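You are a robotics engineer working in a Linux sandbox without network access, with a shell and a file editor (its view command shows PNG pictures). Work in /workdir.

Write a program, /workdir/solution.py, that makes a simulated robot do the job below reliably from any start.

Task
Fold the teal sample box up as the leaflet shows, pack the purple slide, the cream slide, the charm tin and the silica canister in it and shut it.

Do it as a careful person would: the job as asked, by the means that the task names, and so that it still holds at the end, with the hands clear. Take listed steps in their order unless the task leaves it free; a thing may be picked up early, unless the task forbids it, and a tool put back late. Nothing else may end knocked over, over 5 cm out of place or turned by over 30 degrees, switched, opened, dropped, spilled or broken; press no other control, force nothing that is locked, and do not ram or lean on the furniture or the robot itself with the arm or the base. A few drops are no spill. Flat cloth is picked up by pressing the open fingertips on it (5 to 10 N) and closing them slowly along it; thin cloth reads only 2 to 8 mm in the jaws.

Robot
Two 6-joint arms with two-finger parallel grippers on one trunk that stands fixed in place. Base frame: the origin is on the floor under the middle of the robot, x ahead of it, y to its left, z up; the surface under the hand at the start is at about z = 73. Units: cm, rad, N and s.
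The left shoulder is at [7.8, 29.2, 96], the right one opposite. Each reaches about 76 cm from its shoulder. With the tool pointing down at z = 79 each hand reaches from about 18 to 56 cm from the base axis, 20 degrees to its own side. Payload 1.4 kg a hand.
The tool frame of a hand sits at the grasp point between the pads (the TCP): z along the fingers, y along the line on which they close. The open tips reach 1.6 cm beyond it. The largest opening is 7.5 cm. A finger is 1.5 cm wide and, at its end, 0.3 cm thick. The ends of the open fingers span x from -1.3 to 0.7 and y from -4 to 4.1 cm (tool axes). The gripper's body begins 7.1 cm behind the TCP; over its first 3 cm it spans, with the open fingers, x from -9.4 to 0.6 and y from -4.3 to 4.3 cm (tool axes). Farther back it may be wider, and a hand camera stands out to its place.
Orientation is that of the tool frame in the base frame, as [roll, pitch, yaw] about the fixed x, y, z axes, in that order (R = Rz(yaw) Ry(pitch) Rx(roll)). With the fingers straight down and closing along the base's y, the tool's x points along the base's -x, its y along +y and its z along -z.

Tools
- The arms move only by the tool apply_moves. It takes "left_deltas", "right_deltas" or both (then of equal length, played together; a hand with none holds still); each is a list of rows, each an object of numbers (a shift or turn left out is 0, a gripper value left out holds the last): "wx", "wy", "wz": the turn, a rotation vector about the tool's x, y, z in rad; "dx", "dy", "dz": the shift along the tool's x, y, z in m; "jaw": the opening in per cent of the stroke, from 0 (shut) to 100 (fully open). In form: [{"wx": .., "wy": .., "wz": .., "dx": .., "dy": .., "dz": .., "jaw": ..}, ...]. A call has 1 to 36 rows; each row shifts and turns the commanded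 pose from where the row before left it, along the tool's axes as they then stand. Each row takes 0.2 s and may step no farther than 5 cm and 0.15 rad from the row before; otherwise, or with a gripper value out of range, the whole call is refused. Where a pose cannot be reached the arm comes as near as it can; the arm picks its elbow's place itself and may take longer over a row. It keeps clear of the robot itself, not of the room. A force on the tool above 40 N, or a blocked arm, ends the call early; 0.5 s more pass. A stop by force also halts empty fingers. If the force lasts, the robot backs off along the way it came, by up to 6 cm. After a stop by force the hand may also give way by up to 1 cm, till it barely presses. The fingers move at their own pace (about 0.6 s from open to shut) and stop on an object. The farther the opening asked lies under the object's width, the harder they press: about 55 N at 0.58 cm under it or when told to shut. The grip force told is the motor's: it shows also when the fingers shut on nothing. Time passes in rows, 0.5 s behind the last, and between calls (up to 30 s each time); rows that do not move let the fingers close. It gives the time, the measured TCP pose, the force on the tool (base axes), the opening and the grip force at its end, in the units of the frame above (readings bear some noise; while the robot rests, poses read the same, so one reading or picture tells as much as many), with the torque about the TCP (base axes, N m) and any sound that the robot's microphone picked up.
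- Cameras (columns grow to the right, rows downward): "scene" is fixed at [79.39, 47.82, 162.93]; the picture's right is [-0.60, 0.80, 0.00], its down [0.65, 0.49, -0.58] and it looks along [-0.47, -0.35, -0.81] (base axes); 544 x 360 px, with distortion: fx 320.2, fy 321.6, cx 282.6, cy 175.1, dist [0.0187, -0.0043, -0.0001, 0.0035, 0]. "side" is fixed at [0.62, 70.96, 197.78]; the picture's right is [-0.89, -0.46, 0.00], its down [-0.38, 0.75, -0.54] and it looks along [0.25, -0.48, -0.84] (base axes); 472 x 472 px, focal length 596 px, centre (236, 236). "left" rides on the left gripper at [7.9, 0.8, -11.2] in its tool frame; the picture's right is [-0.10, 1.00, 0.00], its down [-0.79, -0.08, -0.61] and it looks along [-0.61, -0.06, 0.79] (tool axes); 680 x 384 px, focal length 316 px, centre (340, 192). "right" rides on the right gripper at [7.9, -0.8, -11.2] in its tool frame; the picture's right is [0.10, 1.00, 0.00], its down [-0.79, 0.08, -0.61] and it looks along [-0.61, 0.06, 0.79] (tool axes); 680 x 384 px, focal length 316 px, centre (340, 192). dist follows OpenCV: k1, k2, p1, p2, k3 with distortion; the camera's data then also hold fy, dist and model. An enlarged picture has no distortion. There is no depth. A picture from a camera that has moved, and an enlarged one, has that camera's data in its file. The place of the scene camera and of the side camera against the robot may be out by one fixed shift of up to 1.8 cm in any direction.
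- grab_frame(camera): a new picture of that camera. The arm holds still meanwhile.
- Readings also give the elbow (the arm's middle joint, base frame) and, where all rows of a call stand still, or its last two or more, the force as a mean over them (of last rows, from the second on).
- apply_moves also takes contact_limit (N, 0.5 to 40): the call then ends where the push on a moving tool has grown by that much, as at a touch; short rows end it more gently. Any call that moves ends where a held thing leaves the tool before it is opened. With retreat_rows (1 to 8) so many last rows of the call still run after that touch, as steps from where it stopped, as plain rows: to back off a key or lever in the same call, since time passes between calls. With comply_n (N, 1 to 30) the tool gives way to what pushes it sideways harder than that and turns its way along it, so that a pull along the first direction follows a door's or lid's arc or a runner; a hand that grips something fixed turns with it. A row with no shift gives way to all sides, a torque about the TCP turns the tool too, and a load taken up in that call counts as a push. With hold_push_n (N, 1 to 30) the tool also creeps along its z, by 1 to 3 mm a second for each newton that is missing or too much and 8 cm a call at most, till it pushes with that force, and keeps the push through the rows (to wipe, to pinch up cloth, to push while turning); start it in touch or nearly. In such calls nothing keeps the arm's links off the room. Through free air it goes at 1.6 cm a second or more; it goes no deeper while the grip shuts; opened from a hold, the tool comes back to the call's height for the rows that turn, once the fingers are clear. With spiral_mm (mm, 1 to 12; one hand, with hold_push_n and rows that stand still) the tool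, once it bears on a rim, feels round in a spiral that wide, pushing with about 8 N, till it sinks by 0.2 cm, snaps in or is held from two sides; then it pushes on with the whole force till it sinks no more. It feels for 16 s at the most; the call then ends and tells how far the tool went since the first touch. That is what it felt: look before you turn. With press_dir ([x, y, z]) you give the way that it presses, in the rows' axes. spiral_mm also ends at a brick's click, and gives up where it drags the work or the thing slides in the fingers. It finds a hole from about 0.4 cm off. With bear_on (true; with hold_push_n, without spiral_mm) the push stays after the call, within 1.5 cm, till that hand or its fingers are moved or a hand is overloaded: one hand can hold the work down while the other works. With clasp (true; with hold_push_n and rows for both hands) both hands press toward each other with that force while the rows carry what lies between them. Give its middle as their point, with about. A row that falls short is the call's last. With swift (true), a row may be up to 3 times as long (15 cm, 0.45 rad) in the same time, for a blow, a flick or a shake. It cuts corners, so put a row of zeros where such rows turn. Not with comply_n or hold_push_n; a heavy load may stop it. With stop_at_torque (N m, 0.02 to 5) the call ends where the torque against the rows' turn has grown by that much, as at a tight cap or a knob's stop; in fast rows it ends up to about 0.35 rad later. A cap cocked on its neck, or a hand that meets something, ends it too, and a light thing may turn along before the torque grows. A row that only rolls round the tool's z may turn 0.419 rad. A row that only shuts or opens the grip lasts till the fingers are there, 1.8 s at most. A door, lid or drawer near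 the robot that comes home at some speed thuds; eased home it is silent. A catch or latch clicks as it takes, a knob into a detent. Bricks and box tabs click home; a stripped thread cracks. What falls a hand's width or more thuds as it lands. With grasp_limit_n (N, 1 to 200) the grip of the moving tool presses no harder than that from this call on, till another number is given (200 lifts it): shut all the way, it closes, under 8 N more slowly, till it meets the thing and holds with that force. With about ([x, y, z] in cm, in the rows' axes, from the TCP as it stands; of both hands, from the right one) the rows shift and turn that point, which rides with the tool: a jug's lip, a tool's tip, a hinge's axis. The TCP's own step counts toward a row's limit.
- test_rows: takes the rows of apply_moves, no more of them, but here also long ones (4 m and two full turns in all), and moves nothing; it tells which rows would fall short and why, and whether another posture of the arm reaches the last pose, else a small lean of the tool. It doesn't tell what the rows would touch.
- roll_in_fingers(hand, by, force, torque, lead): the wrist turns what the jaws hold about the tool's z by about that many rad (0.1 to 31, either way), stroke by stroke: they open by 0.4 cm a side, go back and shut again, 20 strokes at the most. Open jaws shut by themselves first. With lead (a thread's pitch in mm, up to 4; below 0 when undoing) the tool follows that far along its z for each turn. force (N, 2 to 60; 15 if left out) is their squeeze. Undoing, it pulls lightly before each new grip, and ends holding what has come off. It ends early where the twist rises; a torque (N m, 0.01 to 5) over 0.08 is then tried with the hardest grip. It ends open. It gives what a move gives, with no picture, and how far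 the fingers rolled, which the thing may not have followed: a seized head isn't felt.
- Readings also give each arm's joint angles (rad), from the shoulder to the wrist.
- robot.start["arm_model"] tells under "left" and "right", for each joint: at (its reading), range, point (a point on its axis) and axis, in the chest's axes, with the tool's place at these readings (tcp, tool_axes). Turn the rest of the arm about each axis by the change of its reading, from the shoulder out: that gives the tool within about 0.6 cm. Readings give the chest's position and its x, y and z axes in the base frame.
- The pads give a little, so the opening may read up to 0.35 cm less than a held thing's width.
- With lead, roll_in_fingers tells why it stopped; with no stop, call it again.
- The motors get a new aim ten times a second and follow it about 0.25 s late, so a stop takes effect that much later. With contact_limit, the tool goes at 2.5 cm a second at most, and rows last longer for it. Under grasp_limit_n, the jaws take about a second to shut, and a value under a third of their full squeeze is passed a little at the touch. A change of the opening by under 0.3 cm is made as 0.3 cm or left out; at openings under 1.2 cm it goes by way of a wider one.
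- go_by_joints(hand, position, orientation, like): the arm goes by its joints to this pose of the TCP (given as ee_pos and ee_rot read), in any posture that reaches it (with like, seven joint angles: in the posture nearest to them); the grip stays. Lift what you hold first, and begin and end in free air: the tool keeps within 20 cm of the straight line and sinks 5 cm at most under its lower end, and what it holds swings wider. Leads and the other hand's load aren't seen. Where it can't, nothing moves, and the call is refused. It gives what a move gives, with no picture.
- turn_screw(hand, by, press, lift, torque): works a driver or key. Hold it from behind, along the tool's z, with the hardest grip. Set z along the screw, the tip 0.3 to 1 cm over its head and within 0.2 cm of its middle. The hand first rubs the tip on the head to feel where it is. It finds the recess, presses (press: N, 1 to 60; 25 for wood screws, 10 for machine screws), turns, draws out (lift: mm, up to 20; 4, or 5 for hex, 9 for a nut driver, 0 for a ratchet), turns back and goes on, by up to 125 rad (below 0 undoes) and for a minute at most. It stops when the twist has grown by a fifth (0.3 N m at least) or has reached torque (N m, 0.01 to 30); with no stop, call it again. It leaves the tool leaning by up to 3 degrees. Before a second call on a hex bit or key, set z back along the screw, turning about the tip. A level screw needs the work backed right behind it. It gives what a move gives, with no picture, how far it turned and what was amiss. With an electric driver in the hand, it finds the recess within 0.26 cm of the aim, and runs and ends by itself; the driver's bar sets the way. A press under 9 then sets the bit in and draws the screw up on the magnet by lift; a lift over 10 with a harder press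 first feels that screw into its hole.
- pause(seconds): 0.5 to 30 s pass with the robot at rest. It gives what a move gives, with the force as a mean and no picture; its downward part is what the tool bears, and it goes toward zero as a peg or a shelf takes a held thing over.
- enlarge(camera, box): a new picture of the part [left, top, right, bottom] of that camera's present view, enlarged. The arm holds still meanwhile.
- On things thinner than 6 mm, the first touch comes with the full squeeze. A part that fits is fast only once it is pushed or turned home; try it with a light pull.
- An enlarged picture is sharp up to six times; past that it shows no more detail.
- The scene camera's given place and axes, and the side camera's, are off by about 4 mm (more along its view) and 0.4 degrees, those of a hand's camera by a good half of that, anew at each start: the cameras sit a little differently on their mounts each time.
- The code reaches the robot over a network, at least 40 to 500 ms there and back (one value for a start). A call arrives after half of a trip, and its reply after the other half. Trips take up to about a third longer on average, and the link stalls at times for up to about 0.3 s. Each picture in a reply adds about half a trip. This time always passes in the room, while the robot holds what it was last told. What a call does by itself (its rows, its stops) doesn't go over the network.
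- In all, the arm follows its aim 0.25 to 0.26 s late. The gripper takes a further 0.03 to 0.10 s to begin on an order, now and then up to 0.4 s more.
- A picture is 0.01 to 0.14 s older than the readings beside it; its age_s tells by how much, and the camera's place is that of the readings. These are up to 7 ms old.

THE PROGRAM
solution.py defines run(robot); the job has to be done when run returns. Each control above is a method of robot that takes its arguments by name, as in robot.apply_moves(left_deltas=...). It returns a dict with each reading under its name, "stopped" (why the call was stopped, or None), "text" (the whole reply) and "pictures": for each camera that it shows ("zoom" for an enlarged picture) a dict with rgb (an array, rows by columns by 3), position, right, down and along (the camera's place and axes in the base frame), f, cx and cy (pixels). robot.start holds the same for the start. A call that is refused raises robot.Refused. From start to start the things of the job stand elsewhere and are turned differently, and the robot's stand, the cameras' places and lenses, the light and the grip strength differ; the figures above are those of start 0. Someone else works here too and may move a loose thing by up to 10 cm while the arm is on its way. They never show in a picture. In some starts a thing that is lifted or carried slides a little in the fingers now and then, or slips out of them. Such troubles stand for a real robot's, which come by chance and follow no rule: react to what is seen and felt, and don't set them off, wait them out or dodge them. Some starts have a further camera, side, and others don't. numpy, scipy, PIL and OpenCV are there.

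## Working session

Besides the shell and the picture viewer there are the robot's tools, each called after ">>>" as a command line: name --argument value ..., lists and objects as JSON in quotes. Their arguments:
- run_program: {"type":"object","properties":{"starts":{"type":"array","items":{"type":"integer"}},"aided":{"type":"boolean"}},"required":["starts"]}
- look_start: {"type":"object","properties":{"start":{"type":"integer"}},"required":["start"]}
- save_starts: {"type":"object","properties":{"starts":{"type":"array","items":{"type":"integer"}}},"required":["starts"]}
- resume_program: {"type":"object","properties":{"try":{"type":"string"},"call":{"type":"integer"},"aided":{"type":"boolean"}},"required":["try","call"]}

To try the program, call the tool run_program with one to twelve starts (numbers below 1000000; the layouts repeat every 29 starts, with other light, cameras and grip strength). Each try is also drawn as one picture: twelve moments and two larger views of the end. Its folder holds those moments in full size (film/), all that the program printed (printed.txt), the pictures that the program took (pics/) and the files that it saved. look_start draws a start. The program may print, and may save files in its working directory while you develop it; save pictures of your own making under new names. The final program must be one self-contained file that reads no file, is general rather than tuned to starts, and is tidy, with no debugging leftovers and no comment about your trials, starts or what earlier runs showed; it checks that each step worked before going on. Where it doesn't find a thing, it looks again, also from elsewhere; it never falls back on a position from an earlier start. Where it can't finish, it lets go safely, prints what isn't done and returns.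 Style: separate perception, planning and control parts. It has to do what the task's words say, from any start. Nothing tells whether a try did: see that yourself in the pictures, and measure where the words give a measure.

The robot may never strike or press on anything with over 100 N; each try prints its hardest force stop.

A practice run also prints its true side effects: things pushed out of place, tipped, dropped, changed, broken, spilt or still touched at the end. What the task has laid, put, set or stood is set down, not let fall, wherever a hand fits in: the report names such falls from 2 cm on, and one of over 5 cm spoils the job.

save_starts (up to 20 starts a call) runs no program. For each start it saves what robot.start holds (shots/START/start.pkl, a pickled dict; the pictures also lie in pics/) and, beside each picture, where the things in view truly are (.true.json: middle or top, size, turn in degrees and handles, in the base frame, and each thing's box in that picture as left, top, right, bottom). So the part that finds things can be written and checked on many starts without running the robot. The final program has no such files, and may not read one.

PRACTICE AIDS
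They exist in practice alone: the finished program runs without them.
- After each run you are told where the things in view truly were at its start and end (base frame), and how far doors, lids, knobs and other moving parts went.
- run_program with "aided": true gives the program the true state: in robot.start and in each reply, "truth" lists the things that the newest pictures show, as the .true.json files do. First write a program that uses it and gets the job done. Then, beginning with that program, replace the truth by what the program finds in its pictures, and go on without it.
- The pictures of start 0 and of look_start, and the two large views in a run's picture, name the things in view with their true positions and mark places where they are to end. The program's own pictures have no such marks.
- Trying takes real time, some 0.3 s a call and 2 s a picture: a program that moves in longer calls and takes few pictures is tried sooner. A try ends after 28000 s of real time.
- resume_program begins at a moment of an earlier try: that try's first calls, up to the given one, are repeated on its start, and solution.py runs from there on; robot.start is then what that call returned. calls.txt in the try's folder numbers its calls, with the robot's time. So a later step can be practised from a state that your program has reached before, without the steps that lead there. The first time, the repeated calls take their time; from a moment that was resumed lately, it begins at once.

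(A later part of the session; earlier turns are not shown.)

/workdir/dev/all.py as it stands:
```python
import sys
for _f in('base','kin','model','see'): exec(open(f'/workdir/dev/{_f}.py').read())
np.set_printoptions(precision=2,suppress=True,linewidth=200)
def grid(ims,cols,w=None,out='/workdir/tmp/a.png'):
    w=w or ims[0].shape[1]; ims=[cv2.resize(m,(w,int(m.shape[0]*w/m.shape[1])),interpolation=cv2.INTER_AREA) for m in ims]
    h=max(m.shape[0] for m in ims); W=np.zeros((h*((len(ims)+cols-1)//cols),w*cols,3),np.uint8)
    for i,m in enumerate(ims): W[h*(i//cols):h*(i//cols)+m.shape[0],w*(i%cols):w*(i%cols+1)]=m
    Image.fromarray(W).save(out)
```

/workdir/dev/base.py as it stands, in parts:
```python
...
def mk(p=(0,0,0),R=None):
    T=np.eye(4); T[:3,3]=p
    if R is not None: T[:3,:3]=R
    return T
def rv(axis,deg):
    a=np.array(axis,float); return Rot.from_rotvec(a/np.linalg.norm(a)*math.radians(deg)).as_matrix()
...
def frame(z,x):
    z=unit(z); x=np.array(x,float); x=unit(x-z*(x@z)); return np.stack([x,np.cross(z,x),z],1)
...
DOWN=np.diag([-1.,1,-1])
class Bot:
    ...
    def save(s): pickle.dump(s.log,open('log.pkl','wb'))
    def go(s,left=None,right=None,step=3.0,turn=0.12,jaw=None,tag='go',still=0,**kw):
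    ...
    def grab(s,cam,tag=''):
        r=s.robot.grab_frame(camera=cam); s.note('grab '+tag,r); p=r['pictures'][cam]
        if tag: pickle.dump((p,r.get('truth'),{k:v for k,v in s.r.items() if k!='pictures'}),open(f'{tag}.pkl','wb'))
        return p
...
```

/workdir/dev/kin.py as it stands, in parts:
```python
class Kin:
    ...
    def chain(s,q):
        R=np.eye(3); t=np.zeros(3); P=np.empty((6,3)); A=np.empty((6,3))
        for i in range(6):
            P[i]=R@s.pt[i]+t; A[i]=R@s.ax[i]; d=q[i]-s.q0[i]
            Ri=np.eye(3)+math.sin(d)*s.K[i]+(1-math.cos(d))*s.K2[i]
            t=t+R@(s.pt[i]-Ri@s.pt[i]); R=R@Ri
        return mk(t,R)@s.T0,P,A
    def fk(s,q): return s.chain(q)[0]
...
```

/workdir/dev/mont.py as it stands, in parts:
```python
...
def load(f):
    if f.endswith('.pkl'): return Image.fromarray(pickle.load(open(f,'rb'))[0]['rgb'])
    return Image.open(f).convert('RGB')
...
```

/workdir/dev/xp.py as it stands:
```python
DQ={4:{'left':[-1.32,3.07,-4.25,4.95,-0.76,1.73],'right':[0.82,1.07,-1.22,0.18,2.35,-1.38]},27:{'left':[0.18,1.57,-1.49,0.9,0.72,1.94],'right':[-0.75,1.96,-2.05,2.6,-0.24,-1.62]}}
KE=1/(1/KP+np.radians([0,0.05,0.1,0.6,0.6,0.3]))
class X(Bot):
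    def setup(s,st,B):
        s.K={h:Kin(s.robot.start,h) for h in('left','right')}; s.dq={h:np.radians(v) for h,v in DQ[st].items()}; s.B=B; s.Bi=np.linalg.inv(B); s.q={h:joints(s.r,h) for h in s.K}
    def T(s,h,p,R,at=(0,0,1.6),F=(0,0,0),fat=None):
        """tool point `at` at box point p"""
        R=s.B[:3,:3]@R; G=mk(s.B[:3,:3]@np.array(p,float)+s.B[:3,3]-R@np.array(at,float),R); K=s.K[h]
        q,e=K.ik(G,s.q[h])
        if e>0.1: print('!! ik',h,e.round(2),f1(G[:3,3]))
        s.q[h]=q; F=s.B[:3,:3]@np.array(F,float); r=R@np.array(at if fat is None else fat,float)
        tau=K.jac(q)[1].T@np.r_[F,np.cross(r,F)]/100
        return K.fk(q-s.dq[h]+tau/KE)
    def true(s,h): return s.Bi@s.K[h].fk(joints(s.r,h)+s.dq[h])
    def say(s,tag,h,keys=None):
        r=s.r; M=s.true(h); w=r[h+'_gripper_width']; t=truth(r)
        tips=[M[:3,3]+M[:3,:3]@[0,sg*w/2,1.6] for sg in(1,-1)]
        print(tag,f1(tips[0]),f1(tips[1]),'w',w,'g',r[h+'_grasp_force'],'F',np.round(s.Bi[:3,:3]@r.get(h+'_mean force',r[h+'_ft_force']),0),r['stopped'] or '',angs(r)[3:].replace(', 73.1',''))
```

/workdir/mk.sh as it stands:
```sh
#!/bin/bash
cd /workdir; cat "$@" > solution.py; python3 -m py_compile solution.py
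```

>>> run_program --starts '[4]' --aided true

```text
start 4: the program ran to its end; ended at 28 s after 21 calls; force stops 1, the hardest at 40 N; side effects: sample box is still touched; picture: runs/015_start4/film.png
truly, at the start (base frame, cm): teal sample box middle [41.2, 5.8, 73.1], turned -179.0 degrees; purple slide middle [29.1, 44.7, 75.2], turned -108.0 degrees; teal sample box inside top [41.2, 5.6, 73.3], turned -179.0 degrees; cream slide middle [52.5, 45.4, 75.2], turned 34.0 degrees; charm tin middle [26.9, -25.5, 74.1], turned 13.0 degrees; silica canister middle [43.0, -36.8, 74.5], turned 57.0 degrees; teal sample box inner wall middle [41.0, 22.9, 73.1], turned to -0.0 degrees (shut 90.0, open 0.0); teal sample box right front ear middle [27.5, 15.8, 73.1], turned to -0.0 degrees (shut 90.0, open 0.0); teal sample box wall top middle [41.0, 19.7, 73.1], turned to -0.0 degrees (shut 90.0, open 0.0); teal sample box front wall middle [41.1, 16.4, 73.1], turned to -0.0 degrees (shut 90.0, open 0.0); teal sample box right side middle [27.6, 5.6, 73.1], turned to 0.0 degrees (shut 90.0, open 0.0); teal sample box right back ear middle [27.8, -4.7, 73.1], turned to 0.0 degrees (shut 90.0, open 0.0); teal sample box right lid wing middle [29.1, -15.5, 73.1], turned to 0.0 degrees (shut 90.0, open 0.0); teal sample box left front ear middle [54.7, 16.2, 73.1], turned to -0.0 degrees (shut 90.0, open 0.0); teal sample box back wall middle [41.4, -4.8, 73.1], turned to -0.0 degrees (shut 90.0, open 0.0); teal sample box lid middle [41.5, -14.9, 73.1], turned to -0.0 degrees (shut 90.0, open 0.0)
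truly, at the end (base frame, cm): teal sample box middle [41.4, 5.9, 73.1], turned -180.0 degrees; purple slide middle [29.1, 44.7, 75.2], turned -108.0 degrees; teal sample box inside top [41.4, 5.7, 73.3], turned -180.0 degrees; cream slide middle [52.5, 45.4, 75.2], turned 34.0 degrees; charm tin middle [26.9, -25.5, 74.1], turned 13.0 degrees; silica canister middle [43.0, -36.8, 74.5], turned 57.0 degrees; teal sample box right side middle [27.8, 5.8, 73.1], turned to 0.1 degrees (shut 90.0, open 0.0); teal sample box right front ear middle [27.7, 16.1, 73.2], turned to 0.0 degrees (shut 90.0, open 0.0); teal sample box right back ear middle [27.8, -4.4, 73.2], turned to 0.2 degrees (shut 90.0, open 0.0); teal sample box front wall middle [41.3, 16.5, 73.2], turned to 0.0 degrees (shut 90.0, open 0.0); teal sample box back wall middle [41.4, -4.7, 73.2], turned to 0.1 degrees (shut 90.0, open 0.0); teal sample box wall top middle [41.3, 19.8, 73.2], turned to 0.0 degrees (shut 90.0, open 0.0); teal sample box inner wall middle [41.3, 23.0, 73.2], turned to 0.0 degrees (shut 90.0, open 0.0); teal sample box right lid wing middle [29.0, -15.2, 73.2], turned to 0.1 degrees (shut 90.0, open 0.0); teal sample box lid middle [41.5, -14.8, 73.2], turned to -0.1 degrees (shut 90.0, open 0.0); teal sample box left side middle [55.0, 6.0, 73.2], turned to 0.0 degrees (shut 90.0, open 0.0)
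truly, parts that move: teal sample box inner wall turns from 90 (shut) to 0 (open) degrees: -0 at the start, -0 to -0 on the way, 0 at the end; teal sample box right front ear turns from 90 (shut) to 0 (open) degrees: -0 at the start, -0 to -0 on the way, 0 at the end; teal sample box wall top turns from 90 (shut) to 0 (open) degrees: -0 at the start, -0 to -0 on the way, 0 at the end; teal sample box front wall turns from 90 (shut) to 0 (open) degrees: -0 at the start, -0 to -0 on the way, 0 at the end; teal sample box right side turns from 90 (shut) to 0 (open) degrees: 0 at the start, 0 to 0.1 on the way, 0.1 at the end; teal sample box right back ear turns from 90 (shut) to 0 (open) degrees: 0 at the start, 0 to 0.2 on the way, 0.2 at the end; teal sample box right lid wing turns from 90 (shut) to 0 (open) degrees: 0 at the start, 0 to 0.1 on the way, 0.1 at the end; teal sample box left front ear turns from 90 (shut) to 0 (open) degrees: -0 at the start, -0 to -0 on the way, -0 at the end
above [17.56 -2.06 3.20] [10.06 -1.97 3.23] w 7.5 g 0.0 F [1. 2. 1.]  [41.2, 5.8] -179.0 t0 
press [18.30 -1.37 -0.41] [10.81 -1.36 -0.36] w 7.49 g 0.0 F [-2. -1. 25.]  [41.2, 5.8] -179.0 t0 
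close [16.43 -2.32 0.14] [10.16 -2.33 0.44] w 6.27 g 0.0 F [ 0. -0. 25.] stopped in row 6 (right hand): the force on the tool passed its limit at 40 N (the readings are from after the stop); the commanded pose is now the measured one [41.5, 5.9, 73.2] -180.0 t0 
rot2 [17.24 -1.23 -0.52] [10.95 -1.25 -0.80] w 6.29 g 0.4 F [ 0. -1. 25.]  [41.4, 5.9] -180.0 t0 
rot5 [17.19 -1.19 -0.21] [10.95 -1.22 -0.81] w 6.27 g 0.1 F [ 2.  1. 25.]  [41.4, 5.9] -180.0 t0 
rot8 [17.02 -1.26 0.20] [10.83 -1.28 -0.69] w 6.26 g 0.1 F [ 1. -0. 25.]  [41.4, 5.9] -180.0 t0 
rot11 [16.85 -1.29 0.63] [10.71 -1.28 -0.57] w 6.26 g 0.1 F [ 1. -1. 27.]  [41.4, 5.9] -180.0 t0 
rot14 [16.92 -1.35 1.07] [10.63 -1.35 -0.49] w 6.48 g 0.2 F [ 1. -1. 27.]  [41.4, 5.9] -180.0 t0 
rot18 [16.69 -1.40 1.47] [10.53 -1.38 -0.48] w 6.46 g 0.0 F [ 1. -1. 26.]  [41.4, 5.9] -180.0 t0 
rot22 [16.37 -1.50 2.06] [10.39 -1.48 -0.31] w 6.43 g 0.0 F [ 1. -0. 27.]  [41.4, 5.9] -180.0 t0 
rot26 [16.15 -1.57 2.45] [10.34 -1.52 -0.30] w 6.43 g 0.0 F [ 1. -1. 28.]  [41.4, 5.9] -180.0 t0 
rot30 [15.89 -1.58 2.85] [10.29 -1.53 -0.30] w 6.42 g 0.0 F [ 0. -1. 28.]  [41.4, 5.9] -180.0 t0 
rot35 [15.51 -1.59 3.34] [10.26 -1.55 -0.29] w 6.38 g 0.0 F [ 0. -1. 29.]  [41.4, 5.9] -180.0 t0 
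rot40 [15.11 -1.65 3.79] [10.19 -1.59 -0.26] w 6.37 g 0.1 F [ 1. -0. 28.]  [41.4, 5.9] -180.0 t0 
open [15.78 -1.64 4.41] [10.24 -1.53 -0.33] w 7.3 g 0.2 F [-1. -1. 29.]  [41.4, 5.9] -180.0 t0
```

```bash
cd /workdir && cat > dev/x4.py <<'EOF'
def run(robot):
    b=X(robot); b.setup(4,mk([41.2,5.8,73.0],rv([0,0,1],-179))); h='right'
    b.go(left=mk([25,50,96],DOWN))
    R0=rv([-1,0,0],15)@frame([0,0,-1],[0,1,0])   # tool y = +X
    def P(w,a,z=0.25,P=0,x=10.0,share=0): return b.T(h,[x,-2,z],rv([0,-1,0],a)@R0,at=(0.3,-w/2,1.6),F=(0,0,-P),fat=(0.3,-w/2+share*w,1.6))
    b.go(right=P(7.5,0,3),jaw=100,still=2); b.grab('scene'); b.say('above',h)
    b.go(right=[P(7.5,-2,0.3),P(7.5,-2,0.25,6,share=.5),P(7.5,-2,0.25,12,share=.5)],step=1,still=2); b.say('both',h)
    b.go(right=P(7.5,-2,0.25,20,share=.2),step=.5,still=2); b.say('press',h)
    b.go(right=P(6.6,-2,0.25,20,share=.2),jaw=0,still=8,grasp_limit_n=7); b.say('close',h)
    for a in (-2,0,2,5,8,11,14,18,22,26,30,35,40):
        if b.r['stopped']: break
        b.go(right=P(6.6,a,0.25,20),still=1,turn=0.03); b.say(f'rot{a}',h)
    b.grab(h,'a1'); b.grab('scene','a2')
    b.go(right=b.cmd[h],jaw=100,still=3); b.say('open',h)
    b.save()
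EOF
./mk.sh dev/base.py dev/kin.py dev/xp.py dev/x4.py
```

```text
(no output)
```

>>> run_program --starts '[4]' --aided true

```text
start 4: the program ran to its end; ended at 33 s after 22 calls; force stops 1, the hardest at 40 N; side effects: sample box right side is still touched; picture: runs/016_start4/film.png
truly, at the start (base frame, cm): teal sample box middle [41.2, 5.8, 73.1], turned -179.0 degrees; purple slide middle [29.1, 44.7, 75.2], turned -108.0 degrees; teal sample box inside top [41.2, 5.6, 73.3], turned -179.0 degrees; cream slide middle [52.5, 45.4, 75.2], turned 34.0 degrees; charm tin middle [26.9, -25.5, 74.1], turned 13.0 degrees; silica canister middle [43.0, -36.8, 74.5], turned 57.0 degrees; teal sample box inner wall middle [41.0, 22.9, 73.1], turned to -0.0 degrees (shut 90.0, open 0.0); teal sample box right front ear middle [27.5, 15.8, 73.1], turned to -0.0 degrees (shut 90.0, open 0.0); teal sample box wall top middle [41.0, 19.7, 73.1], turned to -0.0 degrees (shut 90.0, open 0.0); teal sample box front wall middle [41.1, 16.4, 73.1], turned to -0.0 degrees (shut 90.0, open 0.0); teal sample box right side middle [27.6, 5.6, 73.1], turned to 0.0 degrees (shut 90.0, open 0.0); teal sample box right back ear middle [27.8, -4.7, 73.1], turned to 0.0 degrees (shut 90.0, open 0.0); teal sample box right lid wing middle [29.1, -15.5, 73.1], turned to 0.0 degrees (shut 90.0, open 0.0); teal sample box left front ear middle [54.7, 16.2, 73.1], turned to -0.0 degrees (shut 90.0, open 0.0); teal sample box back wall middle [41.4, -4.8, 73.1], turned to -0.0 degrees (shut 90.0, open 0.0); teal sample box lid middle [41.5, -14.9, 73.1], turned to -0.0 degrees (shut 90.0, open 0.0)
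truly, at the end (base frame, cm): teal sample box middle [42.5, 6.3, 73.1], turned 177.0 degrees; purple slide middle [29.1, 44.7, 75.2], turned -108.0 degrees; teal sample box inside top [42.5, 6.1, 73.3], turned 177.0 degrees; cream slide middle [52.5, 45.4, 75.2], turned 34.0 degrees; charm tin middle [26.9, -25.5, 74.1], turned 13.0 degrees; silica canister middle [43.0, -36.8, 74.5], turned 57.0 degrees; teal sample box right side middle [29.0, 7.0, 73.8], turned to 12.3 degrees (shut 90.0, open 0.0); teal sample box right front ear middle [29.6, 17.3, 73.8], turned to 0.0 degrees (shut 90.0, open 0.0); teal sample box right back ear middle [28.5, -3.2, 73.8], turned to 0.0 degrees (shut 90.0, open 0.0); teal sample box front wall middle [43.1, 16.9, 73.2], turned to 0.1 degrees (shut 90.0, open 0.0); teal sample box back wall middle [42.0, -4.3, 73.1], turned to 0.0 degrees (shut 90.0, open 0.0); teal sample box wall top middle [43.3, 20.2, 73.2], turned to -0.0 degrees (shut 90.0, open 0.0); teal sample box inner wall middle [43.5, 23.4, 73.2], turned to -0.0 degrees (shut 90.0, open 0.0); teal sample box right lid wing middle [29.0, -14.1, 73.2], turned to 0.0 degrees (shut 90.0, open 0.0); teal sample box lid middle [41.5, -14.4, 73.2], turned to -0.0 degrees (shut 90.0, open 0.0); teal sample box left side middle [56.1, 5.6, 73.2], turned to 0.0 degrees (shut 90.0, open 0.0)
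truly, parts that move: teal sample box inner wall turns from 90 (shut) to 0 (open) degrees: -0 at the start, -0 to -0 on the way, -0 at the end; teal sample box right front ear turns from 90 (shut) to 0 (open) degrees: -0 at the start, -0 to -0 on the way, 0 at the end; teal sample box wall top turns from 90 (shut) to 0 (open) degrees: -0 at the start, -0 to -0 on the way, -0 at the end; teal sample box front wall turns from 90 (shut) to 0 (open) degrees: -0 at the start, -0 to 0.1 on the way, 0.1 at the end; teal sample box right side turns from 90 (shut) to 0 (open) degrees: 0 at the start, 0 to 37.4 on the way, 12.3 at the end; teal sample box right back ear turns from 90 (shut) to 0 (open) degrees: 0 at the start, 0 to 0 on the way, 0 at the end; teal sample box right lid wing turns from 90 (shut) to 0 (open) degrees: 0 at the start, 0 to 0 on the way, 0 at the end; teal sample box left front ear turns from 90 (shut) to 0 (open) degrees: -0 at the start, -0 to -0 on the way, -0 at the end
above [17.39 -2.27 3.20] [9.89 -2.22 3.22] w 7.5 g 0.1 F [1. 2. 1.]  [41.2, 5.8] -179.0 t0 
both [17.65 -1.97 -0.09] [10.15 -1.98 0.11] w 7.5 g 0.1 F [-1. -0. 13.]  [41.2, 5.8] -179.0 t0 
press [17.95 -1.74 -0.29] [10.47 -1.78 -0.17] w 7.49 g 0.0 F [-2. -1. 20.]  [41.2, 5.8] -179.0 t0 
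close [17.07 -1.72 -0.25] [10.45 -1.72 -0.12] w 6.62 g 4.4 F [ 0. -1. 20.]  [41.0, 5.8] -179.0 t0 
rot-2 [17.21 -1.62 -0.28] [11.07 -1.64 -0.21] w 6.14 g 15.8 F [-1. -2. 19.]  [41.0, 5.8] -179.0 t0 
rot0 [17.03 -1.61 -0.07] [11.22 -1.62 -0.17] w 5.81 g 15.5 F [ 1. -3. 19.]  [41.0, 5.8] -179.0 t0 RS=2
rot2 [16.95 -1.69 0.20] [11.24 -1.70 -0.10] w 5.71 g 6.3 F [ 1.  0. 20.]  [41.0, 5.8] -179.0 t0 RS=4
rot5 [16.95 -1.72 0.49] [11.28 -1.74 -0.12] w 5.7 g 6.4 F [ 1. -0. 20.]  [41.0, 5.8] -179.0 t0 RS=8
rot8 [16.83 -1.73 0.77] [11.20 -1.74 -0.10] w 5.7 g 5.5 F [ 2.  2. 20.]  [41.0, 5.8] -179.0 t0 RS=10
rot11 [16.72 -1.77 1.08] [11.13 -1.78 -0.06] w 5.7 g 5.0 F [ 4.  1. 19.]  [41.0, 5.8] -179.0 t0 RS=13
rot14 [16.62 -1.75 1.32] [11.11 -1.77 -0.06] w 5.68 g 5.2 F [ 2. -0. 20.]  [41.0, 5.8] -179.0 t0 RS=16
rot18 [16.39 -1.71 1.71] [11.01 -1.72 -0.06] w 5.66 g 3.7 F [ 1.  0. 19.]  [41.0, 5.8] -179.0 t0 RS=20
rot22 [16.22 -1.67 2.10] [10.98 -1.67 -0.03] w 5.66 g 3.4 F [ 2. -1. 20.]  [41.0, 5.8] -179.0 t0 RS=24
rot26 [16.01 -1.69 2.39] [10.95 -1.69 -0.07] w 5.63 g 2.6 F [ 2.  1. 19.]  [41.0, 5.8] -179.0 t0 RS=28
rot30 [15.77 -1.63 2.78] [10.91 -1.63 -0.03] w 5.62 g 4.3 F [ 2.  2. 20.]  [41.0, 5.8] -179.0 t0 RS=32
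rot35 [15.52 -1.60 3.12] [10.93 -1.60 -0.10] w 5.62 g 3.3 F [ 2.  1. 20.]  [41.0, 5.8] -179.0 t0 RS=37
!! ik right 1.57 [29.68 7.47 76.61]
rot40 [15.17 -2.29 3.99] [11.32 -2.15 0.66] w 5.09 g 0.2 F [5. 5. 2.] stopped in row 3 (right hand): the force on the tool passed its limit at 40 N (the readings are from after the stop); the commanded pose is now the measured one [41.6, 6.0] 178.0 t0 RS=13
open [15.58 -2.95 5.17] [9.84 -2.88 0.47] w 7.42 g 0.0 F [2. 1. 3.]  [42.5, 6.3] 177.0 t0 RS=12
```

```bash
cd /workdir
cat tmp/c.py | head -40; cat > tmp/c3.py <<'EOF'
exec(open('/workdir/dev/all.py').read())
from scipy.optimize import least_squares
out=pickle.load(open('tmp/cal.pkl','rb'))
def ex(x): return mk(x[:3],cv2.Rodrigues(np.radians(x[3:6]))[0])
for s,h in((4,'left'),(27,'right'),(4,'right'),(27,'left')):
    st=pickle.load(open(f'shots/{s}/start.pkl','rb'))
    K=Kin(st,h); D=[d for d in out[s] if d[0]==h and d[4]>0.93*d[5] and d[4]>60]
    def grav(q):
        T,P,A=K.chain(q); pts=[((P[1]+P[2])/2,1.5,1),((P[2]+P[3])/2,1.0,2),(P[4],0.5,3),(P[5],0.4,4),(xf(T,[-4.4,0,-9]),0.7,5)]
        return np.array([sum(m*9.8*np.cross(p-P[j],[0,0,-1])@A[j]/100 for p,m,k in pts if k>=j) for j in range(6)])
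    G={id(d):grav(d[1]) for d in D}; qm=np.mean([d[1] for d in D],0)
    def res(x,use,raw=False):
        R=[]; x=x.reshape(-1,6)
        for d in D:
            _,q,M,Tt,_,_,cov,mount,_,Tc,_=d; g=G[id(d)]
            dq=x[0].copy()
            if 'g' in use: dq+=x[2]*g
            if 's' in use: dq+=x[3]*np.tanh(g/0.05)
            if 'k' in use: dq+=x[4]*(q-qm)
            T=K.fk(q+np.radians(dq))@np.linalg.inv(K.fk(q))@M@ex(x[1]*[.1,.1,.1,.1,.1,.1])
            if 'b' in use: T=ex(x[5]*.2)@T
            C=T@mount
            e=np.r_[Tc[:3,3]-C[:3,3],Rot.from_matrix(Tc[:3,:3]@C[:3,:3].T).as_rotvec()]
            R.append(np.r_[Tt[:3,3]-T[:3,3],np.degrees(e[3:])] if raw else np.linalg.solve(np.linalg.cholesky(cov+np.diag([.03**2]*3+[.001**2]*3)),e))
        return np.array(R) if raw else np.r_[np.ravel(R),x.ravel()/4]
    for use in('','g','s','k','b','sg','kg'):
        r=least_squares(res,np.zeros(36),args=(use,)); e=res(r.x,use,True); x=r.x.reshape(-1,6)
        print(s,h,use,'chi',round(np.sqrt(2*r.cost/len(D)/6),2),'rms',np.sqrt((e**2).mean(0)),'dq',x[0],*[f'{c}{x[i]}' for c,i in(('g',2),('s',3),('k',4),('b',5)) if c in use])
EOF
python3 tmp/c3.py
```

```text
exec(open('/workdir/dev/all.py').read())
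import time
ims=[]; out={}
for s in(4,27):
  st=pickle.load(open(f'shots/{s}/start.pkl','rb')); out[s]=[]
  for n in range(44):
    p,tr,r=pickle.load(open(f'runs/013_start{s}/c{n:02d}.pkl','rb')); h='left' if n<22 else 'right'
    if n==0: B=boxT(dict(truth=tr))
    v=View(p); M=pose(r,h); v.mount=np.linalg.inv(M)@v.T; hide_own(v,r[h+'_gripper_width'])
    t=time.time(); f=fit([v],B,{},sig_cam=[(1.5,5)],reaches=(45,35,25,18,12,8,5,3,3,3))
    Tt=v.T@np.linalg.inv(v.mount); E=np.linalg.inv(M)@Tt
    print(s,n,f['good'],f['seen'],round(f['rms'],2),'dp(tool)',E[:3,3],'rot(tool)',np.degrees(Rot.from_matrix(E[:3,:3]).as_rotvec()),'sd',np.sqrt(np.diag(f['cov'])[3:6])) if s==4 else 0
    out[s].append((h,joints(r,h),M,Tt,f['good'],f['seen'],f['cov'][3:,3:],v.mount,f['info'][0],v.T,v.f))
    if n%8==0: ims.append(draw(v,B,{},f['info'][0]))
grid(ims,3,520); pickle.dump(out,open('tmp/cal.pkl','wb')); print(time.time()-t)
4 left  chi 6.12 rms [0.31 0.45 0.45 0.74 1.15 0.31] dq [-0.59  3.   -3.94  4.7   0.12  2.43]
4 left g chi 5.86 rms [0.28 0.45 0.4  0.63 0.94 0.35] dq [-0.66  0.52 -4.48  4.44  0.23  2.37] g[0.   0.1  0.29 1.13 0.41 0.1 ]
4 left s chi 5.84 rms [0.27 0.49 0.48 0.73 1.15 0.34] dq [-0.76  1.58 -2.37  5.17 -0.04  2.28] s[-0.    1.58 -2.37  0.57 -0.04  3.95]
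4 left k chi 5.65 rms [0.33 0.34 0.45 0.73 1.06 0.38] dq [-0.51  3.63 -2.72  2.58  0.26  2.46] k[-1.42 -0.88 -0.68  0.53  0.96 -0.43]
4 left b chi 5.23 rms [0.28 0.32 0.41 0.94 1.04 0.18] dq [-1.32  4.25 -4.52  6.26 -0.51  3.39] b[ 18.08   0.09  -7.47  -2.88 -11.69  -8.94]
4 left sg chi 5.68 rms [0.26 0.47 0.42 0.58 0.92 0.37] dq [-0.78  0.28 -2.41  4.7   0.12  2.28] g[0.   0.11 0.28 0.34 0.85 0.15] s[ 0.    0.28 -2.41  0.58 -0.01  3.01]
4 left kg chi 4.81 rms [0.24 0.32 0.44 0.48 0.66 0.42] dq [-0.84  7.09  4.05  0.01 -0.93  2.14] g[-0.   -0.49 -1.07  5.15  6.38 -0.3 ] k[-1.43  2.75 -0.4   5.1   4.37 -0.3 ]
27 right  chi 2.71 rms [0.26 0.32 0.16 0.57 0.41 0.32] dq [-0.82  0.2  -0.92  2.89 -0.01 -1.64]
27 right g chi 2.26 rms [0.2  0.32 0.13 0.53 0.41 0.31] dq [-0.85  1.56 -3.46  2.72 -0.13 -1.65] g[ 0.   -0.08  0.4   0.55 -0.79  0.  ]
27 right s chi 2.62 rms [0.25 0.33 0.16 0.58 0.44 0.32] dq [-0.87  0.09 -0.45  2.5  -0.05 -1.69] s[-0.    0.09 -0.45  0.4  -0.04 -0.37]
27 right k chi 2.09 rms [0.2  0.25 0.13 0.46 0.33 0.29] dq [-0.9   1.78 -2.14  3.03 -0.36 -1.69] k[-0.97 -1.38 -0.67 -0.98  0.33  0.03]
27 right b chi 1.32 rms [0.16 0.16 0.1  0.32 0.32 0.26] dq [-0.74  1.01 -0.03  2.48 -0.55 -0.48] b[11.24 -3.47 -3.39 -0.84 -5.18  5.28]
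27 right sg chi 2.2 rms [0.19 0.32 0.13 0.53 0.39 0.31] dq [-0.83  0.77 -1.85  2.74 -0.08 -1.64] g[ 0.   -0.08  0.45  0.59 -2.82  0.  ] s[-0.    0.77 -1.85 -0.05  0.37 -0.02]
27 right kg chi 2.0 rms [0.18 0.24 0.14 0.44 0.3  0.28] dq [-0.89  0.26 -4.62  3.74 -0.43 -1.68] g[-0.    0.15  0.39 -0.26  2.86  0.02] k[-0.9  -1.59  0.22 -0.67  1.93  0.03]
4 right  chi 1.47 rms [0.2  0.14 0.12 0.22 0.38 0.19] dq [ 0.69  0.36 -0.31 -0.    2.19 -1.45]
4 right g chi 1.33 rms [0.18 0.15 0.13 0.19 0.37 0.19] dq [ 0.63 -0.65 -0.44  0.06  2.09 -1.51] g[ 0.    0.04  0.05  0.69  0.76 -0.05]
4 right s chi 1.36 rms [0.19 0.14 0.13 0.21 0.4  0.19] dq [ 0.65  0.17 -0.18 -0.52  2.16 -1.49] s[-0.    0.17 -0.18  0.63 -0.   -2.32]
4 right k chi 1.23 rms [0.18 0.11 0.11 0.18 0.36 0.19] dq [ 0.67  0.62 -0.4  -0.12  2.15 -1.46] k[-0.87 -0.48 -0.44 -0.56 -0.36  0.08]
4 right b chi 1.15 rms [0.14 0.12 0.13 0.26 0.32 0.13] dq [-0.19  0.82 -0.21  0.19  1.91 -1.56] b[ 5.76  2.27 -2.44  0.34 -4.7   3.2 ]
4 right sg chi 1.29 rms [0.18 0.15 0.14 0.19 0.38 0.19] dq [ 0.62 -0.32 -0.12 -0.28  2.11 -1.51] g[ 0.    0.04  0.01  0.51  0.85 -0.04] s[-0.   -0.32 -0.12  0.43 -0.03 -0.94]
4 right kg chi 1.17 rms [0.16 0.12 0.13 0.18 0.36 0.18] dq [ 0.66  0.31 -0.41 -0.27  2.2  -1.46] g[-0.    0.01  0.    0.75 -1.06  0.01] k[-0.77 -0.01  0.04  0.3  -1.18  0.08]
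27 left  chi 1.76 rms [0.15 0.13 0.07 0.24 0.28 0.17] dq [-0.23  0.63 -0.73  1.05  0.39  1.49]
27 left g chi 1.32 rms [0.13 0.1  0.06 0.18 0.34 0.17] dq [-0.35  0.1  -1.02  0.92  0.48  1.42] g[ 0.    0.02  0.07  0.73 -0.34 -0.09]
27 left s chi 1.51 rms [0.14 0.11 0.07 0.23 0.34 0.17] dq [-0.33  0.32 -0.44  1.01  0.4   1.42] s[ 0.    0.32 -0.44  0.27 -0.07 -2.72]
27 left k chi 1.28 rms [0.13 0.09 0.08 0.22 0.3  0.16] dq [-0.26  1.12 -1.08  0.98  0.4   1.48] k[-0.75 -0.51 -0.37 -0.56  0.07 -0.05]
27 left b chi 1.29 rms [0.08 0.11 0.05 0.33 0.24 0.16] dq [-0.83  0.85 -0.44  1.1   0.33  1.43] b[ 4.39 -1.07 -2.02  0.63 -2.92 -2.24]
27 left sg chi 1.25 rms [0.13 0.1  0.06 0.17 0.34 0.17] dq [-0.35  0.02 -0.5   0.91  0.53  1.42] g[ 0.    0.02  0.07  0.62 -1.79 -0.1 ] s[-0.    0.02 -0.5   0.09  0.26 -1.91]
27 left kg chi 1.1 rms [0.1  0.1  0.07 0.14 0.29 0.15] dq [-0.32 -0.08 -0.96  0.78  0.39  1.45] g[-0.    0.1  -0.02  0.92 -0.04  0.04] k[-0.67 -0.4   0.35  0.64 -0.18 -0.06]
```

```bash
cd /workdir && sed -e "s/for use in('','g','s','k','b','sg','kg'):/for use in('g',):/" -e "s/least_squares(res,np.zeros(36),args=(use,))/least_squares(res,np.zeros(36),args=(use,),loss='cauchy',f_scale=1.5)/" -e "s/,(4,'right'),(27,'left')//" tmp/c3.py > tmp/c4.py && cat >> tmp/c4.py <<'EOF'
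        for d,ee in zip(D,e): print('  ',ee,d[4],d[5],'q',d[1])
EOF
python3 tmp/c4.py
```

```text
4 left g chi 1.63 rms [0.37 0.42 0.41 0.65 1.02 0.22] dq [-1.06  1.86 -0.82  2.2  -0.97  1.74] g[ 0.   -0.06 -0.11  0.5   0.06  0.  ]
   [-0.07 -0.19  0.07  0.05 -0.53  0.24] 93 94 q [ 0.19  0.46  1.99  0.68  1.48 -1.63]
   [ 0.32  0.02  0.1   0.38 -0.02 -0.03] 135 140 q [ 0.32  0.53  1.81  0.89  1.46 -0.56]
   [-0.04  0.12 -0.03 -0.05 -0.08  0.01] 185 186 q [ 0.26  0.12  2.11  0.9   1.22 -1.24]
   [ 0.02  0.57 -0.26 -0.06 -0.17 -0.1 ] 90 95 q [ 0.68  0.16  2.26  0.51  1.61 -0.73]
   [ 0.11 -0.31  0.08  0.33  0.23 -0.15] 179 183 q [ 0.25  0.48  1.59  0.97  1.54 -0.46]
   [ 0.19  0.77 -0.05  1.1   0.21  0.28] 79 83 q [0.81 0.62 1.64 0.74 1.43 0.22]
   [ 0.23 -0.07  0.12  0.59  0.13 -0.14] 66 67 q [ 0.54  1.09  0.93  1.23  1.62 -0.39]
   [-0.02  0.06 -0.11 -0.36 -0.09 -0.35] 109 114 q [ 0.45  0.5   1.87  0.71  1.71 -1.02]
   [-1.38  0.69 -1.49  2.1   3.98  0.06] 142 149 q [ 0.45  1.24  0.47  1.38  1.25 -1.15]
   [ 0.18 -0.26  0.13  0.37  0.73 -0.23] 170 172 q [ 0.2   0.59  1.59  0.84  1.16 -0.32]
   [ 0.15 -0.31 -0.22 -0.06 -0.02 -0.18] 225 227 q [ 0.15  0.03  2.16  0.77  1.53 -0.54]
   [-0.29  0.04  0.4   0.33 -0.85 -0.14] 68 69 q [ 0.56  1.13  0.78  1.38  1.47 -1.19]
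   [ 0.03 -0.02 -0.34 -0.41 -0.35 -0.05] 187 188 q [ 0.18 -0.09  2.42  0.66  1.38 -1.31]
   [ 0.02 -0.21 -0.32 -0.43  0.25 -0.52] 118 119 q [ 0.4   0.6   1.55  0.73  1.86 -1.23]
   [ 0.01  0.74 -0.06  0.38 -0.22 -0.07] 69 71 q [ 0.84  0.66  1.54  1.09  1.68 -0.84]
   [-0.01  0.79 -0.21  0.18 -0.24 -0.11] 73 78 q [ 0.91  0.62  1.68  0.94  1.7  -0.77]
   [ 0.02 -0.07  0.02 -0.22  0.14 -0.32] 114 118 q [ 0.39  0.49  2.09  0.16  1.3  -1.16]
27 right g chi 1.33 rms [0.19 0.3  0.15 0.63 0.44 0.34] dq [-0.85  1.08 -3.38  3.09  0.14 -1.62] g[ 0.   -0.07  0.31  1.21  0.66  0.02]
   [-0.08 -0.55 -0.14  0.15 -0.2   0.1 ] 101 101 q [ 0.68  0.35  1.97  0.64  1.39 -0.5 ]
   [ 0.02 -0.51  0.09 -0.08  0.39  0.2 ] 70 71 q [ 0.59  0.47  1.77  0.74  1.14 -0.16]
   [0.3  0.11 0.18 1.04 0.43 0.61] 155 162 q [ 0.15  0.33  2.12  0.35  1.19 -1.67]
   [ 0.24 -0.25  0.24 -0.25  0.57 -0.21] 73 76 q [ 0.74  0.63  1.6   1.02  1.63 -0.44]
   [ 0.3  -0.08  0.1   0.43  1.04  0.2 ] 81 83 q [ 0.55  0.49  1.82  0.8   1.59 -1.35]
   [-0.09  0.46 -0.19 -0.88 -0.36 -0.46] 114 116 q [0.57 0.94 0.84 1.26 1.42 0.16]
   [-0.11  0.46 -0.3  -0.42 -0.36 -0.27] 164 166 q [0.73 0.71 1.13 1.3  1.8  0.38]
   [ 0.16 -0.04  0.05  0.02  0.52  0.11] 122 124 q [ 0.55  0.79  1.26  1.01  1.43 -0.81]
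   [ 0.13 -0.13  0.03 -0.52  0.39 -0.21] 128 133 q [0.62 0.59 1.57 0.96 1.47 0.31]
   [ 0.2   0.17  0.13  1.3  -0.07  0.4 ] 135 140 q [ 0.44  0.26  2.02  0.61  1.75 -0.68]
   [-0.01 -0.07  0.07 -0.4   0.15 -0.1 ] 62 65 q [ 0.88  0.6   1.8   0.73  1.75 -0.19]
   [0.26 0.13 0.05 0.73 0.7  0.39] 114 116 q [ 0.6   0.58  1.71  0.62  1.78 -1.17]
   [ 0.21  0.03  0.21  1.33 -0.21  0.62] 174 176 q [ 0.11  0.04  2.53  0.18  1.31 -1.26]
   [ 0.07  0.34  0.08 -0.68  0.24 -0.79] 100 103 q [0.35 1.1  0.83 1.12 1.25 0.32]
   [ 0.11 -0.28  0.09  0.24  0.14  0.05] 127 131 q [ 0.84  0.23  2.01  0.78  1.86 -0.94]
   [0.32 0.35 0.09 0.22 0.32 0.02] 132 134 q [0.19 0.93 1.08 1.17 1.25 0.12]
   [-0.28  0.32 -0.18 -0.08 -0.62 -0.21] 129 131 q [0.7  0.47 1.62 0.78 1.57 0.08]
   [ 0.03  0.22  0.2   0.49  0.09 -0.1 ] 149 153 q [ 0.19  0.75  1.36  0.87  1.2  -0.69]
   [-0.01 -0.29 -0.05  0.21 -0.19  0.02] 131 131 q [ 0.74  0.32  1.95  0.66  1.56 -0.1 ]
```

```bash
cd /workdir && sed -i 's/\[-1.32,3.07,-4.25,4.95,-0.76,1.73\]/[-1.06,1.15,-1.6,2.8,-0.97,1.74]/' dev/xp.py && cat > dev/x5.py <<'EOF'
def run(robot):
    b=X(robot); b.setup(4,mk([41.2,5.8,73.0],rv([0,0,1],-179))); h='right'
    RH=frame([0.2,0.4,-1],[1,-1,0])
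    H=lambda z,F=(0,0,0): b.T('left',[-8,-6,z],RH,F=F)
    R0=rv([0,1,0],7)@rv([-1,0,0],15)@frame([0,0,-1],[0,1,0])   # tool y = +X
    def P(x,z,F=(0,0,0)): return b.T(h,[x,5,z],R0,at=(0.3,3.75,1.6),F=F)
    b.go(left=H(4),right=P(17.3,3),jaw={'left':0,'right':100},still=2); b.grab('scene'); b.say('above',h)
    b.go(left=[H(0.5),H(0.25,(0,0,-8)),H(0.25,(0,0,-20))],right=[P(17.3,0.3),P(17.3,0,(0,0,-2))],step=1,still=2); b.say('down',h); b.say('hold','left')
    b.go(left=H(0.25,(3,0,-20)),right=[P(16.56,0,(-3,0,-2)),P(16.56,0,(-8,0,-1))],step=0.7,still=2); b.say('push',h)
    def arc(a,N,up=1.5):
        c,s=math.cos(math.radians(a)),math.sin(math.radians(a))
        return P(10.65+5.9*c+0.12*s,5.9*s-0.6*min(1,a/90),[-N*c-up*s,0,-N*s+up*c])
    b.go(right=[arc(a,8) for a in(0,2,4,6,8,10)],still=1); b.say('a10',h)
    b.go(right=[arc(a,N) for a,N in((15,8),(20,7),(25,6),(30,5),(40,3),(50,1))],left=H(0.25,(1,0,-20)),still=1); b.say('a50',h)
    def push(a,z=4.2): return P(10.65+z/math.tan(math.radians(a))+0.12,z,[-2,0,0])
    def upto(a):
        if a<=90: return [arc(x,0) for x in range(50,a+1,10)]
        return [arc(x,0) for x in range(50,90,10)]+[push(x) for x in range(90,a+1,10)]
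    for a in(60,90,110,120,130):
        b.go(right=upto(a),still=2); b.say(f'p{a}',h)
        b.go(right=P(16.5,1.5 if a<80 else 3.5),still=2); b.say(' rel',h)
    b.r=robot.pause(seconds=20); b.say('wait',h)
    b.grab(h,'a1'); b.grab('scene','a2')
    b.save()
EOF
sed -i "s/def say(s,tag,h,keys=None):/def say(s,tag,h,keys=None):\n        if s.r['stopped']: tag+=' STOP'/; s/r\['stopped'\] or '',//" dev/xp.py
./mk.sh dev/base.py dev/kin.py dev/xp.py dev/x5.py
```

```text
(no output)
```

>>> run_program --starts '[4]' --aided true

```text
start 4: the program ran to its end; ended at 55 s after 19 calls; force stops 0; side effects: sample box is still touched; picture: runs/017_start4/film.png
truly, at the start (base frame, cm): teal sample box middle [41.2, 5.8, 73.1], turned -179.0 degrees; purple slide middle [29.1, 44.7, 75.2], turned -108.0 degrees; teal sample box inside top [41.2, 5.6, 73.3], turned -179.0 degrees; cream slide middle [52.5, 45.4, 75.2], turned 34.0 degrees; charm tin middle [26.9, -25.5, 74.1], turned 13.0 degrees; silica canister middle [43.0, -36.8, 74.5], turned 57.0 degrees; teal sample box inner wall middle [41.0, 22.9, 73.1], turned to -0.0 degrees (shut 90.0, open 0.0); teal sample box right front ear middle [27.5, 15.8, 73.1], turned to -0.0 degrees (shut 90.0, open 0.0); teal sample box wall top middle [41.0, 19.7, 73.1], turned to -0.0 degrees (shut 90.0, open 0.0); teal sample box front wall middle [41.1, 16.4, 73.1], turned to -0.0 degrees (shut 90.0, open 0.0); teal sample box right side middle [27.6, 5.6, 73.1], turned to 0.0 degrees (shut 90.0, open 0.0); teal sample box right back ear middle [27.8, -4.7, 73.1], turned to 0.0 degrees (shut 90.0, open 0.0); teal sample box right lid wing middle [29.1, -15.5, 73.1], turned to 0.0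 degrees (shut 90.0, open 0.0); teal sample box left front ear middle [54.7, 16.2, 73.1], turned to -0.0 degrees (shut 90.0, open 0.0); teal sample box back wall middle [41.4, -4.8, 73.1], turned to -0.0 degrees (shut 90.0, open 0.0); teal sample box lid middle [41.5, -14.9, 73.1], turned to -0.0 degrees (shut 90.0, open 0.0)
truly, at the end (base frame, cm): teal sample box middle [41.6, 5.4, 73.1], turned -176.0 degrees; purple slide middle [29.1, 44.7, 75.2], turned -108.0 degrees; teal sample box inside top [41.6, 5.2, 73.3], turned -176.0 degrees; cream slide middle [52.5, 45.4, 75.2], turned 34.0 degrees; charm tin middle [26.9, -25.5, 74.1], turned 13.0 degrees; silica canister middle [43.0, -36.8, 74.5], turned 57.0 degrees; teal sample box left front ear middle [54.5, 16.5, 73.2], turned to 0.6 degrees (shut 90.0, open 0.0); teal sample box right side middle [28.0, 4.5, 73.2], turned to -0.0 degrees (shut 90.0, open 0.0); teal sample box right back ear middle [28.7, -5.7, 73.2], turned to -0.0 degrees (shut 90.0, open 0.0); teal sample box left side middle [55.2, 6.3, 73.2], turned to 0.0 degrees (shut 90.0, open 0.0); teal sample box front wall middle [40.9, 16.0, 73.2], turned to 0.6 degrees (shut 90.0, open 0.0); teal sample box wall top middle [40.7, 19.3, 73.2], turned to -0.0 degrees (shut 90.0, open 0.0); teal sample box inner wall middle [40.5, 22.5, 73.3], turned to -0.0 degrees (shut 90.0, open 0.0); teal sample box right front ear middle [27.4, 14.8, 73.2], turned to 0.0 degrees (shut 90.0, open 0.0); teal sample box back wall middle [42.3, -5.2, 73.2], turned to -0.0 degrees (shut 90.0, open 0.0); teal sample box right lid wing middle [30.5, -16.4, 73.2], turned to -0.0 degrees (shut 90.0, open 0.0)
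truly, parts that move: teal sample box inner wall turns from 90 (shut) to 0 (open) degrees: -0 at the start, -0 to -0 on the way, -0 at the end; teal sample box right front ear turns from 90 (shut) to 0 (open) degrees: -0 at the start, -0 to -0 on the way, 0 at the end; teal sample box wall top turns from 90 (shut) to 0 (open) degrees: -0 at the start, -0 to -0 on the way, -0 at the end; teal sample box front wall turns from 90 (shut) to 0 (open) degrees: -0 at the start, -0 to 0.7 on the way, 0.6 at the end; teal sample box right side turns from 90 (shut) to 0 (open) degrees: 0 at the start, 0 to 3.8 on the way, -0 at the end; teal sample box right back ear turns from 90 (shut) to 0 (open) degrees: 0 at the start, 0 to 0 on the way, -0 at the end; teal sample box right lid wing turns from 90 (shut) to 0 (open) degrees: 0 at the start, 0 to 0 on the way, -0 at the end; teal sample box left front ear turns from 90 (shut) to 0 (open) degrees: -0 at the start, -0 to 0.7 on the way, 0.6 at the end
above [17.13 4.63 3.26] [9.69 4.71 4.20] w 7.5 g 0.0 F [0. 0. 1.] [41.2, 5.8] -179.0 t0 
down [17.28 5.06 0.06] [9.83 5.09 0.96] w 7.5 g 0.2 F [-0. -0.  2.] [41.2, 5.8] -179.0 t0 
hold [-8.15 -6.34 -0.38] [-8.15 -6.34 -0.38] w 0.0 g 40.1 F [ 1. -0. 20.] [41.2, 5.8] -179.0 t0 
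push [16.09 5.03 0.06] [8.67 5.05 1.15] w 7.5 g 0.4 F [9. 2. 2.] [41.3, 5.8] -179.0 t0 
a10 [15.63 5.65 0.53] [8.22 5.66 1.70] w 7.5 g 0.1 F [ 5.  2. -2.] [41.5, 5.5, 73.2] -177.0 t0 RS=4
a50 [13.27 4.35 4.50] [5.88 4.41 5.77] w 7.5 g 0.1 F [-1. -3. -1.] [41.6, 5.4] -176.0 t0 LFE=1 FW=1
p60 [12.71 4.39 5.05] [5.30 4.45 6.25] w 7.5 g 0.0 F [ 2.  1. -0.] [41.6, 5.4] -176.0 t0 LFE=1 FW=1
 rel [16.29 4.61 1.85] [8.85 4.60 2.82] w 7.5 g 0.1 F [1. 1. 1.] [41.6, 5.4] -176.0 t0 LFE=1 FW=1
p90 [9.55 4.47 5.76] [2.16 4.56 7.03] w 7.5 g 0.0 F [2. 2. 0.] [41.6, 5.4] -176.0 t0 LFE=1 FW=1
 rel [16.43 4.84 3.54] [8.98 4.85 4.42] w 7.5 g 0.1 F [-2. -2. -1.] [41.6, 5.4] -176.0 t0 LFE=1 FW=1
p110 [7.49 4.26 4.79] [0.12 4.30 6.17] w 7.5 g 0.1 F [ 1. -0.  0.] [41.6, 5.4] -176.0 t0 LFE=1 FW=1
 rel [16.57 4.83 3.51] [9.12 4.80 4.40] w 7.5 g 0.0 F [-0. -1. -1.] [41.6, 5.4] -176.0 t0 LFE=1 FW=1
p120 [6.81 4.26 4.83] [-0.56 4.35 6.21] w 7.5 g 0.1 F [3. 2. 1.] [41.6, 5.4] -176.0 t0 LFE=1 FW=1
 rel [16.55 4.93 3.39] [9.10 4.91 4.26] w 7.5 g 0.0 F [-2. -2. -1.] [41.6, 5.4] -176.0 t0 LFE=1 FW=1
p130 [5.56 4.32 4.84] [-1.81 4.41 6.22] w 7.5 g 0.1 F [3. 3. 0.] [41.6, 5.4] -176.0 t0 LFE=1 FW=1
 rel [16.44 4.82 3.38] [8.99 4.81 4.25] w 7.5 g 0.1 F [-0. -0. -1.] [41.6, 5.4] -176.0 t0 LFE=1 FW=1
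wait [16.37 4.72 3.49] [8.92 4.71 4.37] w 7.5 g 0.0 F [-0. -0. -1.] [41.6, 5.4] -176.0 t0 LFE=1 FW=1
```

```bash
cd /workdir && cat > dev/x5.py <<'EOF'
def run(robot):
    b=X(robot); b.setup(4,mk([41.2,5.8,73.0],rv([0,0,1],-179))); h='right'
    RH=frame([0.2,0.4,-1],[1,-1,0])
    H=lambda z,F=(0,0,0): b.T('left',[-6,-4,z],RH,F=F)
    R0=rv([-1,0,0],15)@frame([0,0,-1],[0,1,0])
    def S(w,a,z=0.25,P=0,x=10.0,share=0): return b.T(h,[x,5,z],rv([0,-1,0],a)@R0,at=(0.3,-w/2,1.6),F=(0,0,-P),fat=(0.3,-w/2+share*w,1.6))
    b.go(left=mk([30,40,96],DOWN),right=S(7.5,0,3),jaw={'left':0,'right':100},still=2); b.grab('scene')
    b.go(right=[S(7.5,-2,0.3),S(7.5,-2,0.25,6,share=.5),S(7.5,-2,0.25,12,share=.5),S(7.5,-2,0.25,20,share=.2)],step=1,still=2)
    b.go(right=S(6.6,-2,0.25,20,share=.2),jaw=0,still=10,grasp_limit_n=7); b.say('close',h)
    b.go(right=[S(6.2,a,0.25,20) for a in(-2,0,2,5)],still=1,turn=0.02); b.say('rot5',h)
    b.go(right=[S(6.0,a,0.25,20) for a in(10,20,33)],still=1,turn=0.04); b.say('rot33',h)
    b.go(right=[S(7,33,0.25,15),S(7.5,33,1)],jaw=100,still=2); b.say('open',h)
    R1=rv([0,1,0],7)@R0
    def P(x,z,F=(0,0,0)): return b.T(h,[x,5,z],R1,at=(0.3,3.75,1.6),F=F)
    b.go(right=[P(17.3,4),P(17.3,0.5)],left=H(3))
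    b.go(left=[H(0.5),H(0.25,(0,0,-8)),H(0.25,(1,0,-15))],step=1,still=2); b.say('hold',h)
    def arc(a,N,up=1.5):
        c,s=math.cos(math.radians(a)),math.sin(math.radians(a))
        return P(10.65+5.9*c+0.12*s,5.9*s-0.6,[-N*c-up*s,0,-N*s+up*c])
    b.go(right=[arc(10,4,0)],still=1,step=1); b.say('a10',h)
    b.go(right=[arc(a,N) for a,N in((13,4),(16,4),(20,4),(25,4),(30,3),(40,2),(50,1))],still=1); b.say('a50',h)
    def push(a,z=4.2): return P(10.65+z/math.tan(math.radians(a))+0.12,z,[-2,0,0])
    def upto(a):
        if a<=90: return [arc(x,0) for x in range(50,a+1,10)]
        return [arc(x,0) for x in range(50,90,10)]+[push(x) for x in range(90,a+1,10)]
    for a in(60,90,90,110,120,130):
        b.go(right=upto(a),still=2); b.say(f'p{a}',h)
        if a==110: b.r=robot.pause(seconds=20); b.say('wait',h)
        b.go(right=P(17,1.5 if a<80 else 3.0),still=2); b.say(' rel',h)
    b.r=robot.pause(seconds=20); b.say('wait',h)
    b.grab(h,'a1'); b.grab('scene','a2')
    b.save()
EOF
./mk.sh dev/base.py dev/kin.py dev/xp.py dev/x5.py
```

```text
(no output)
```

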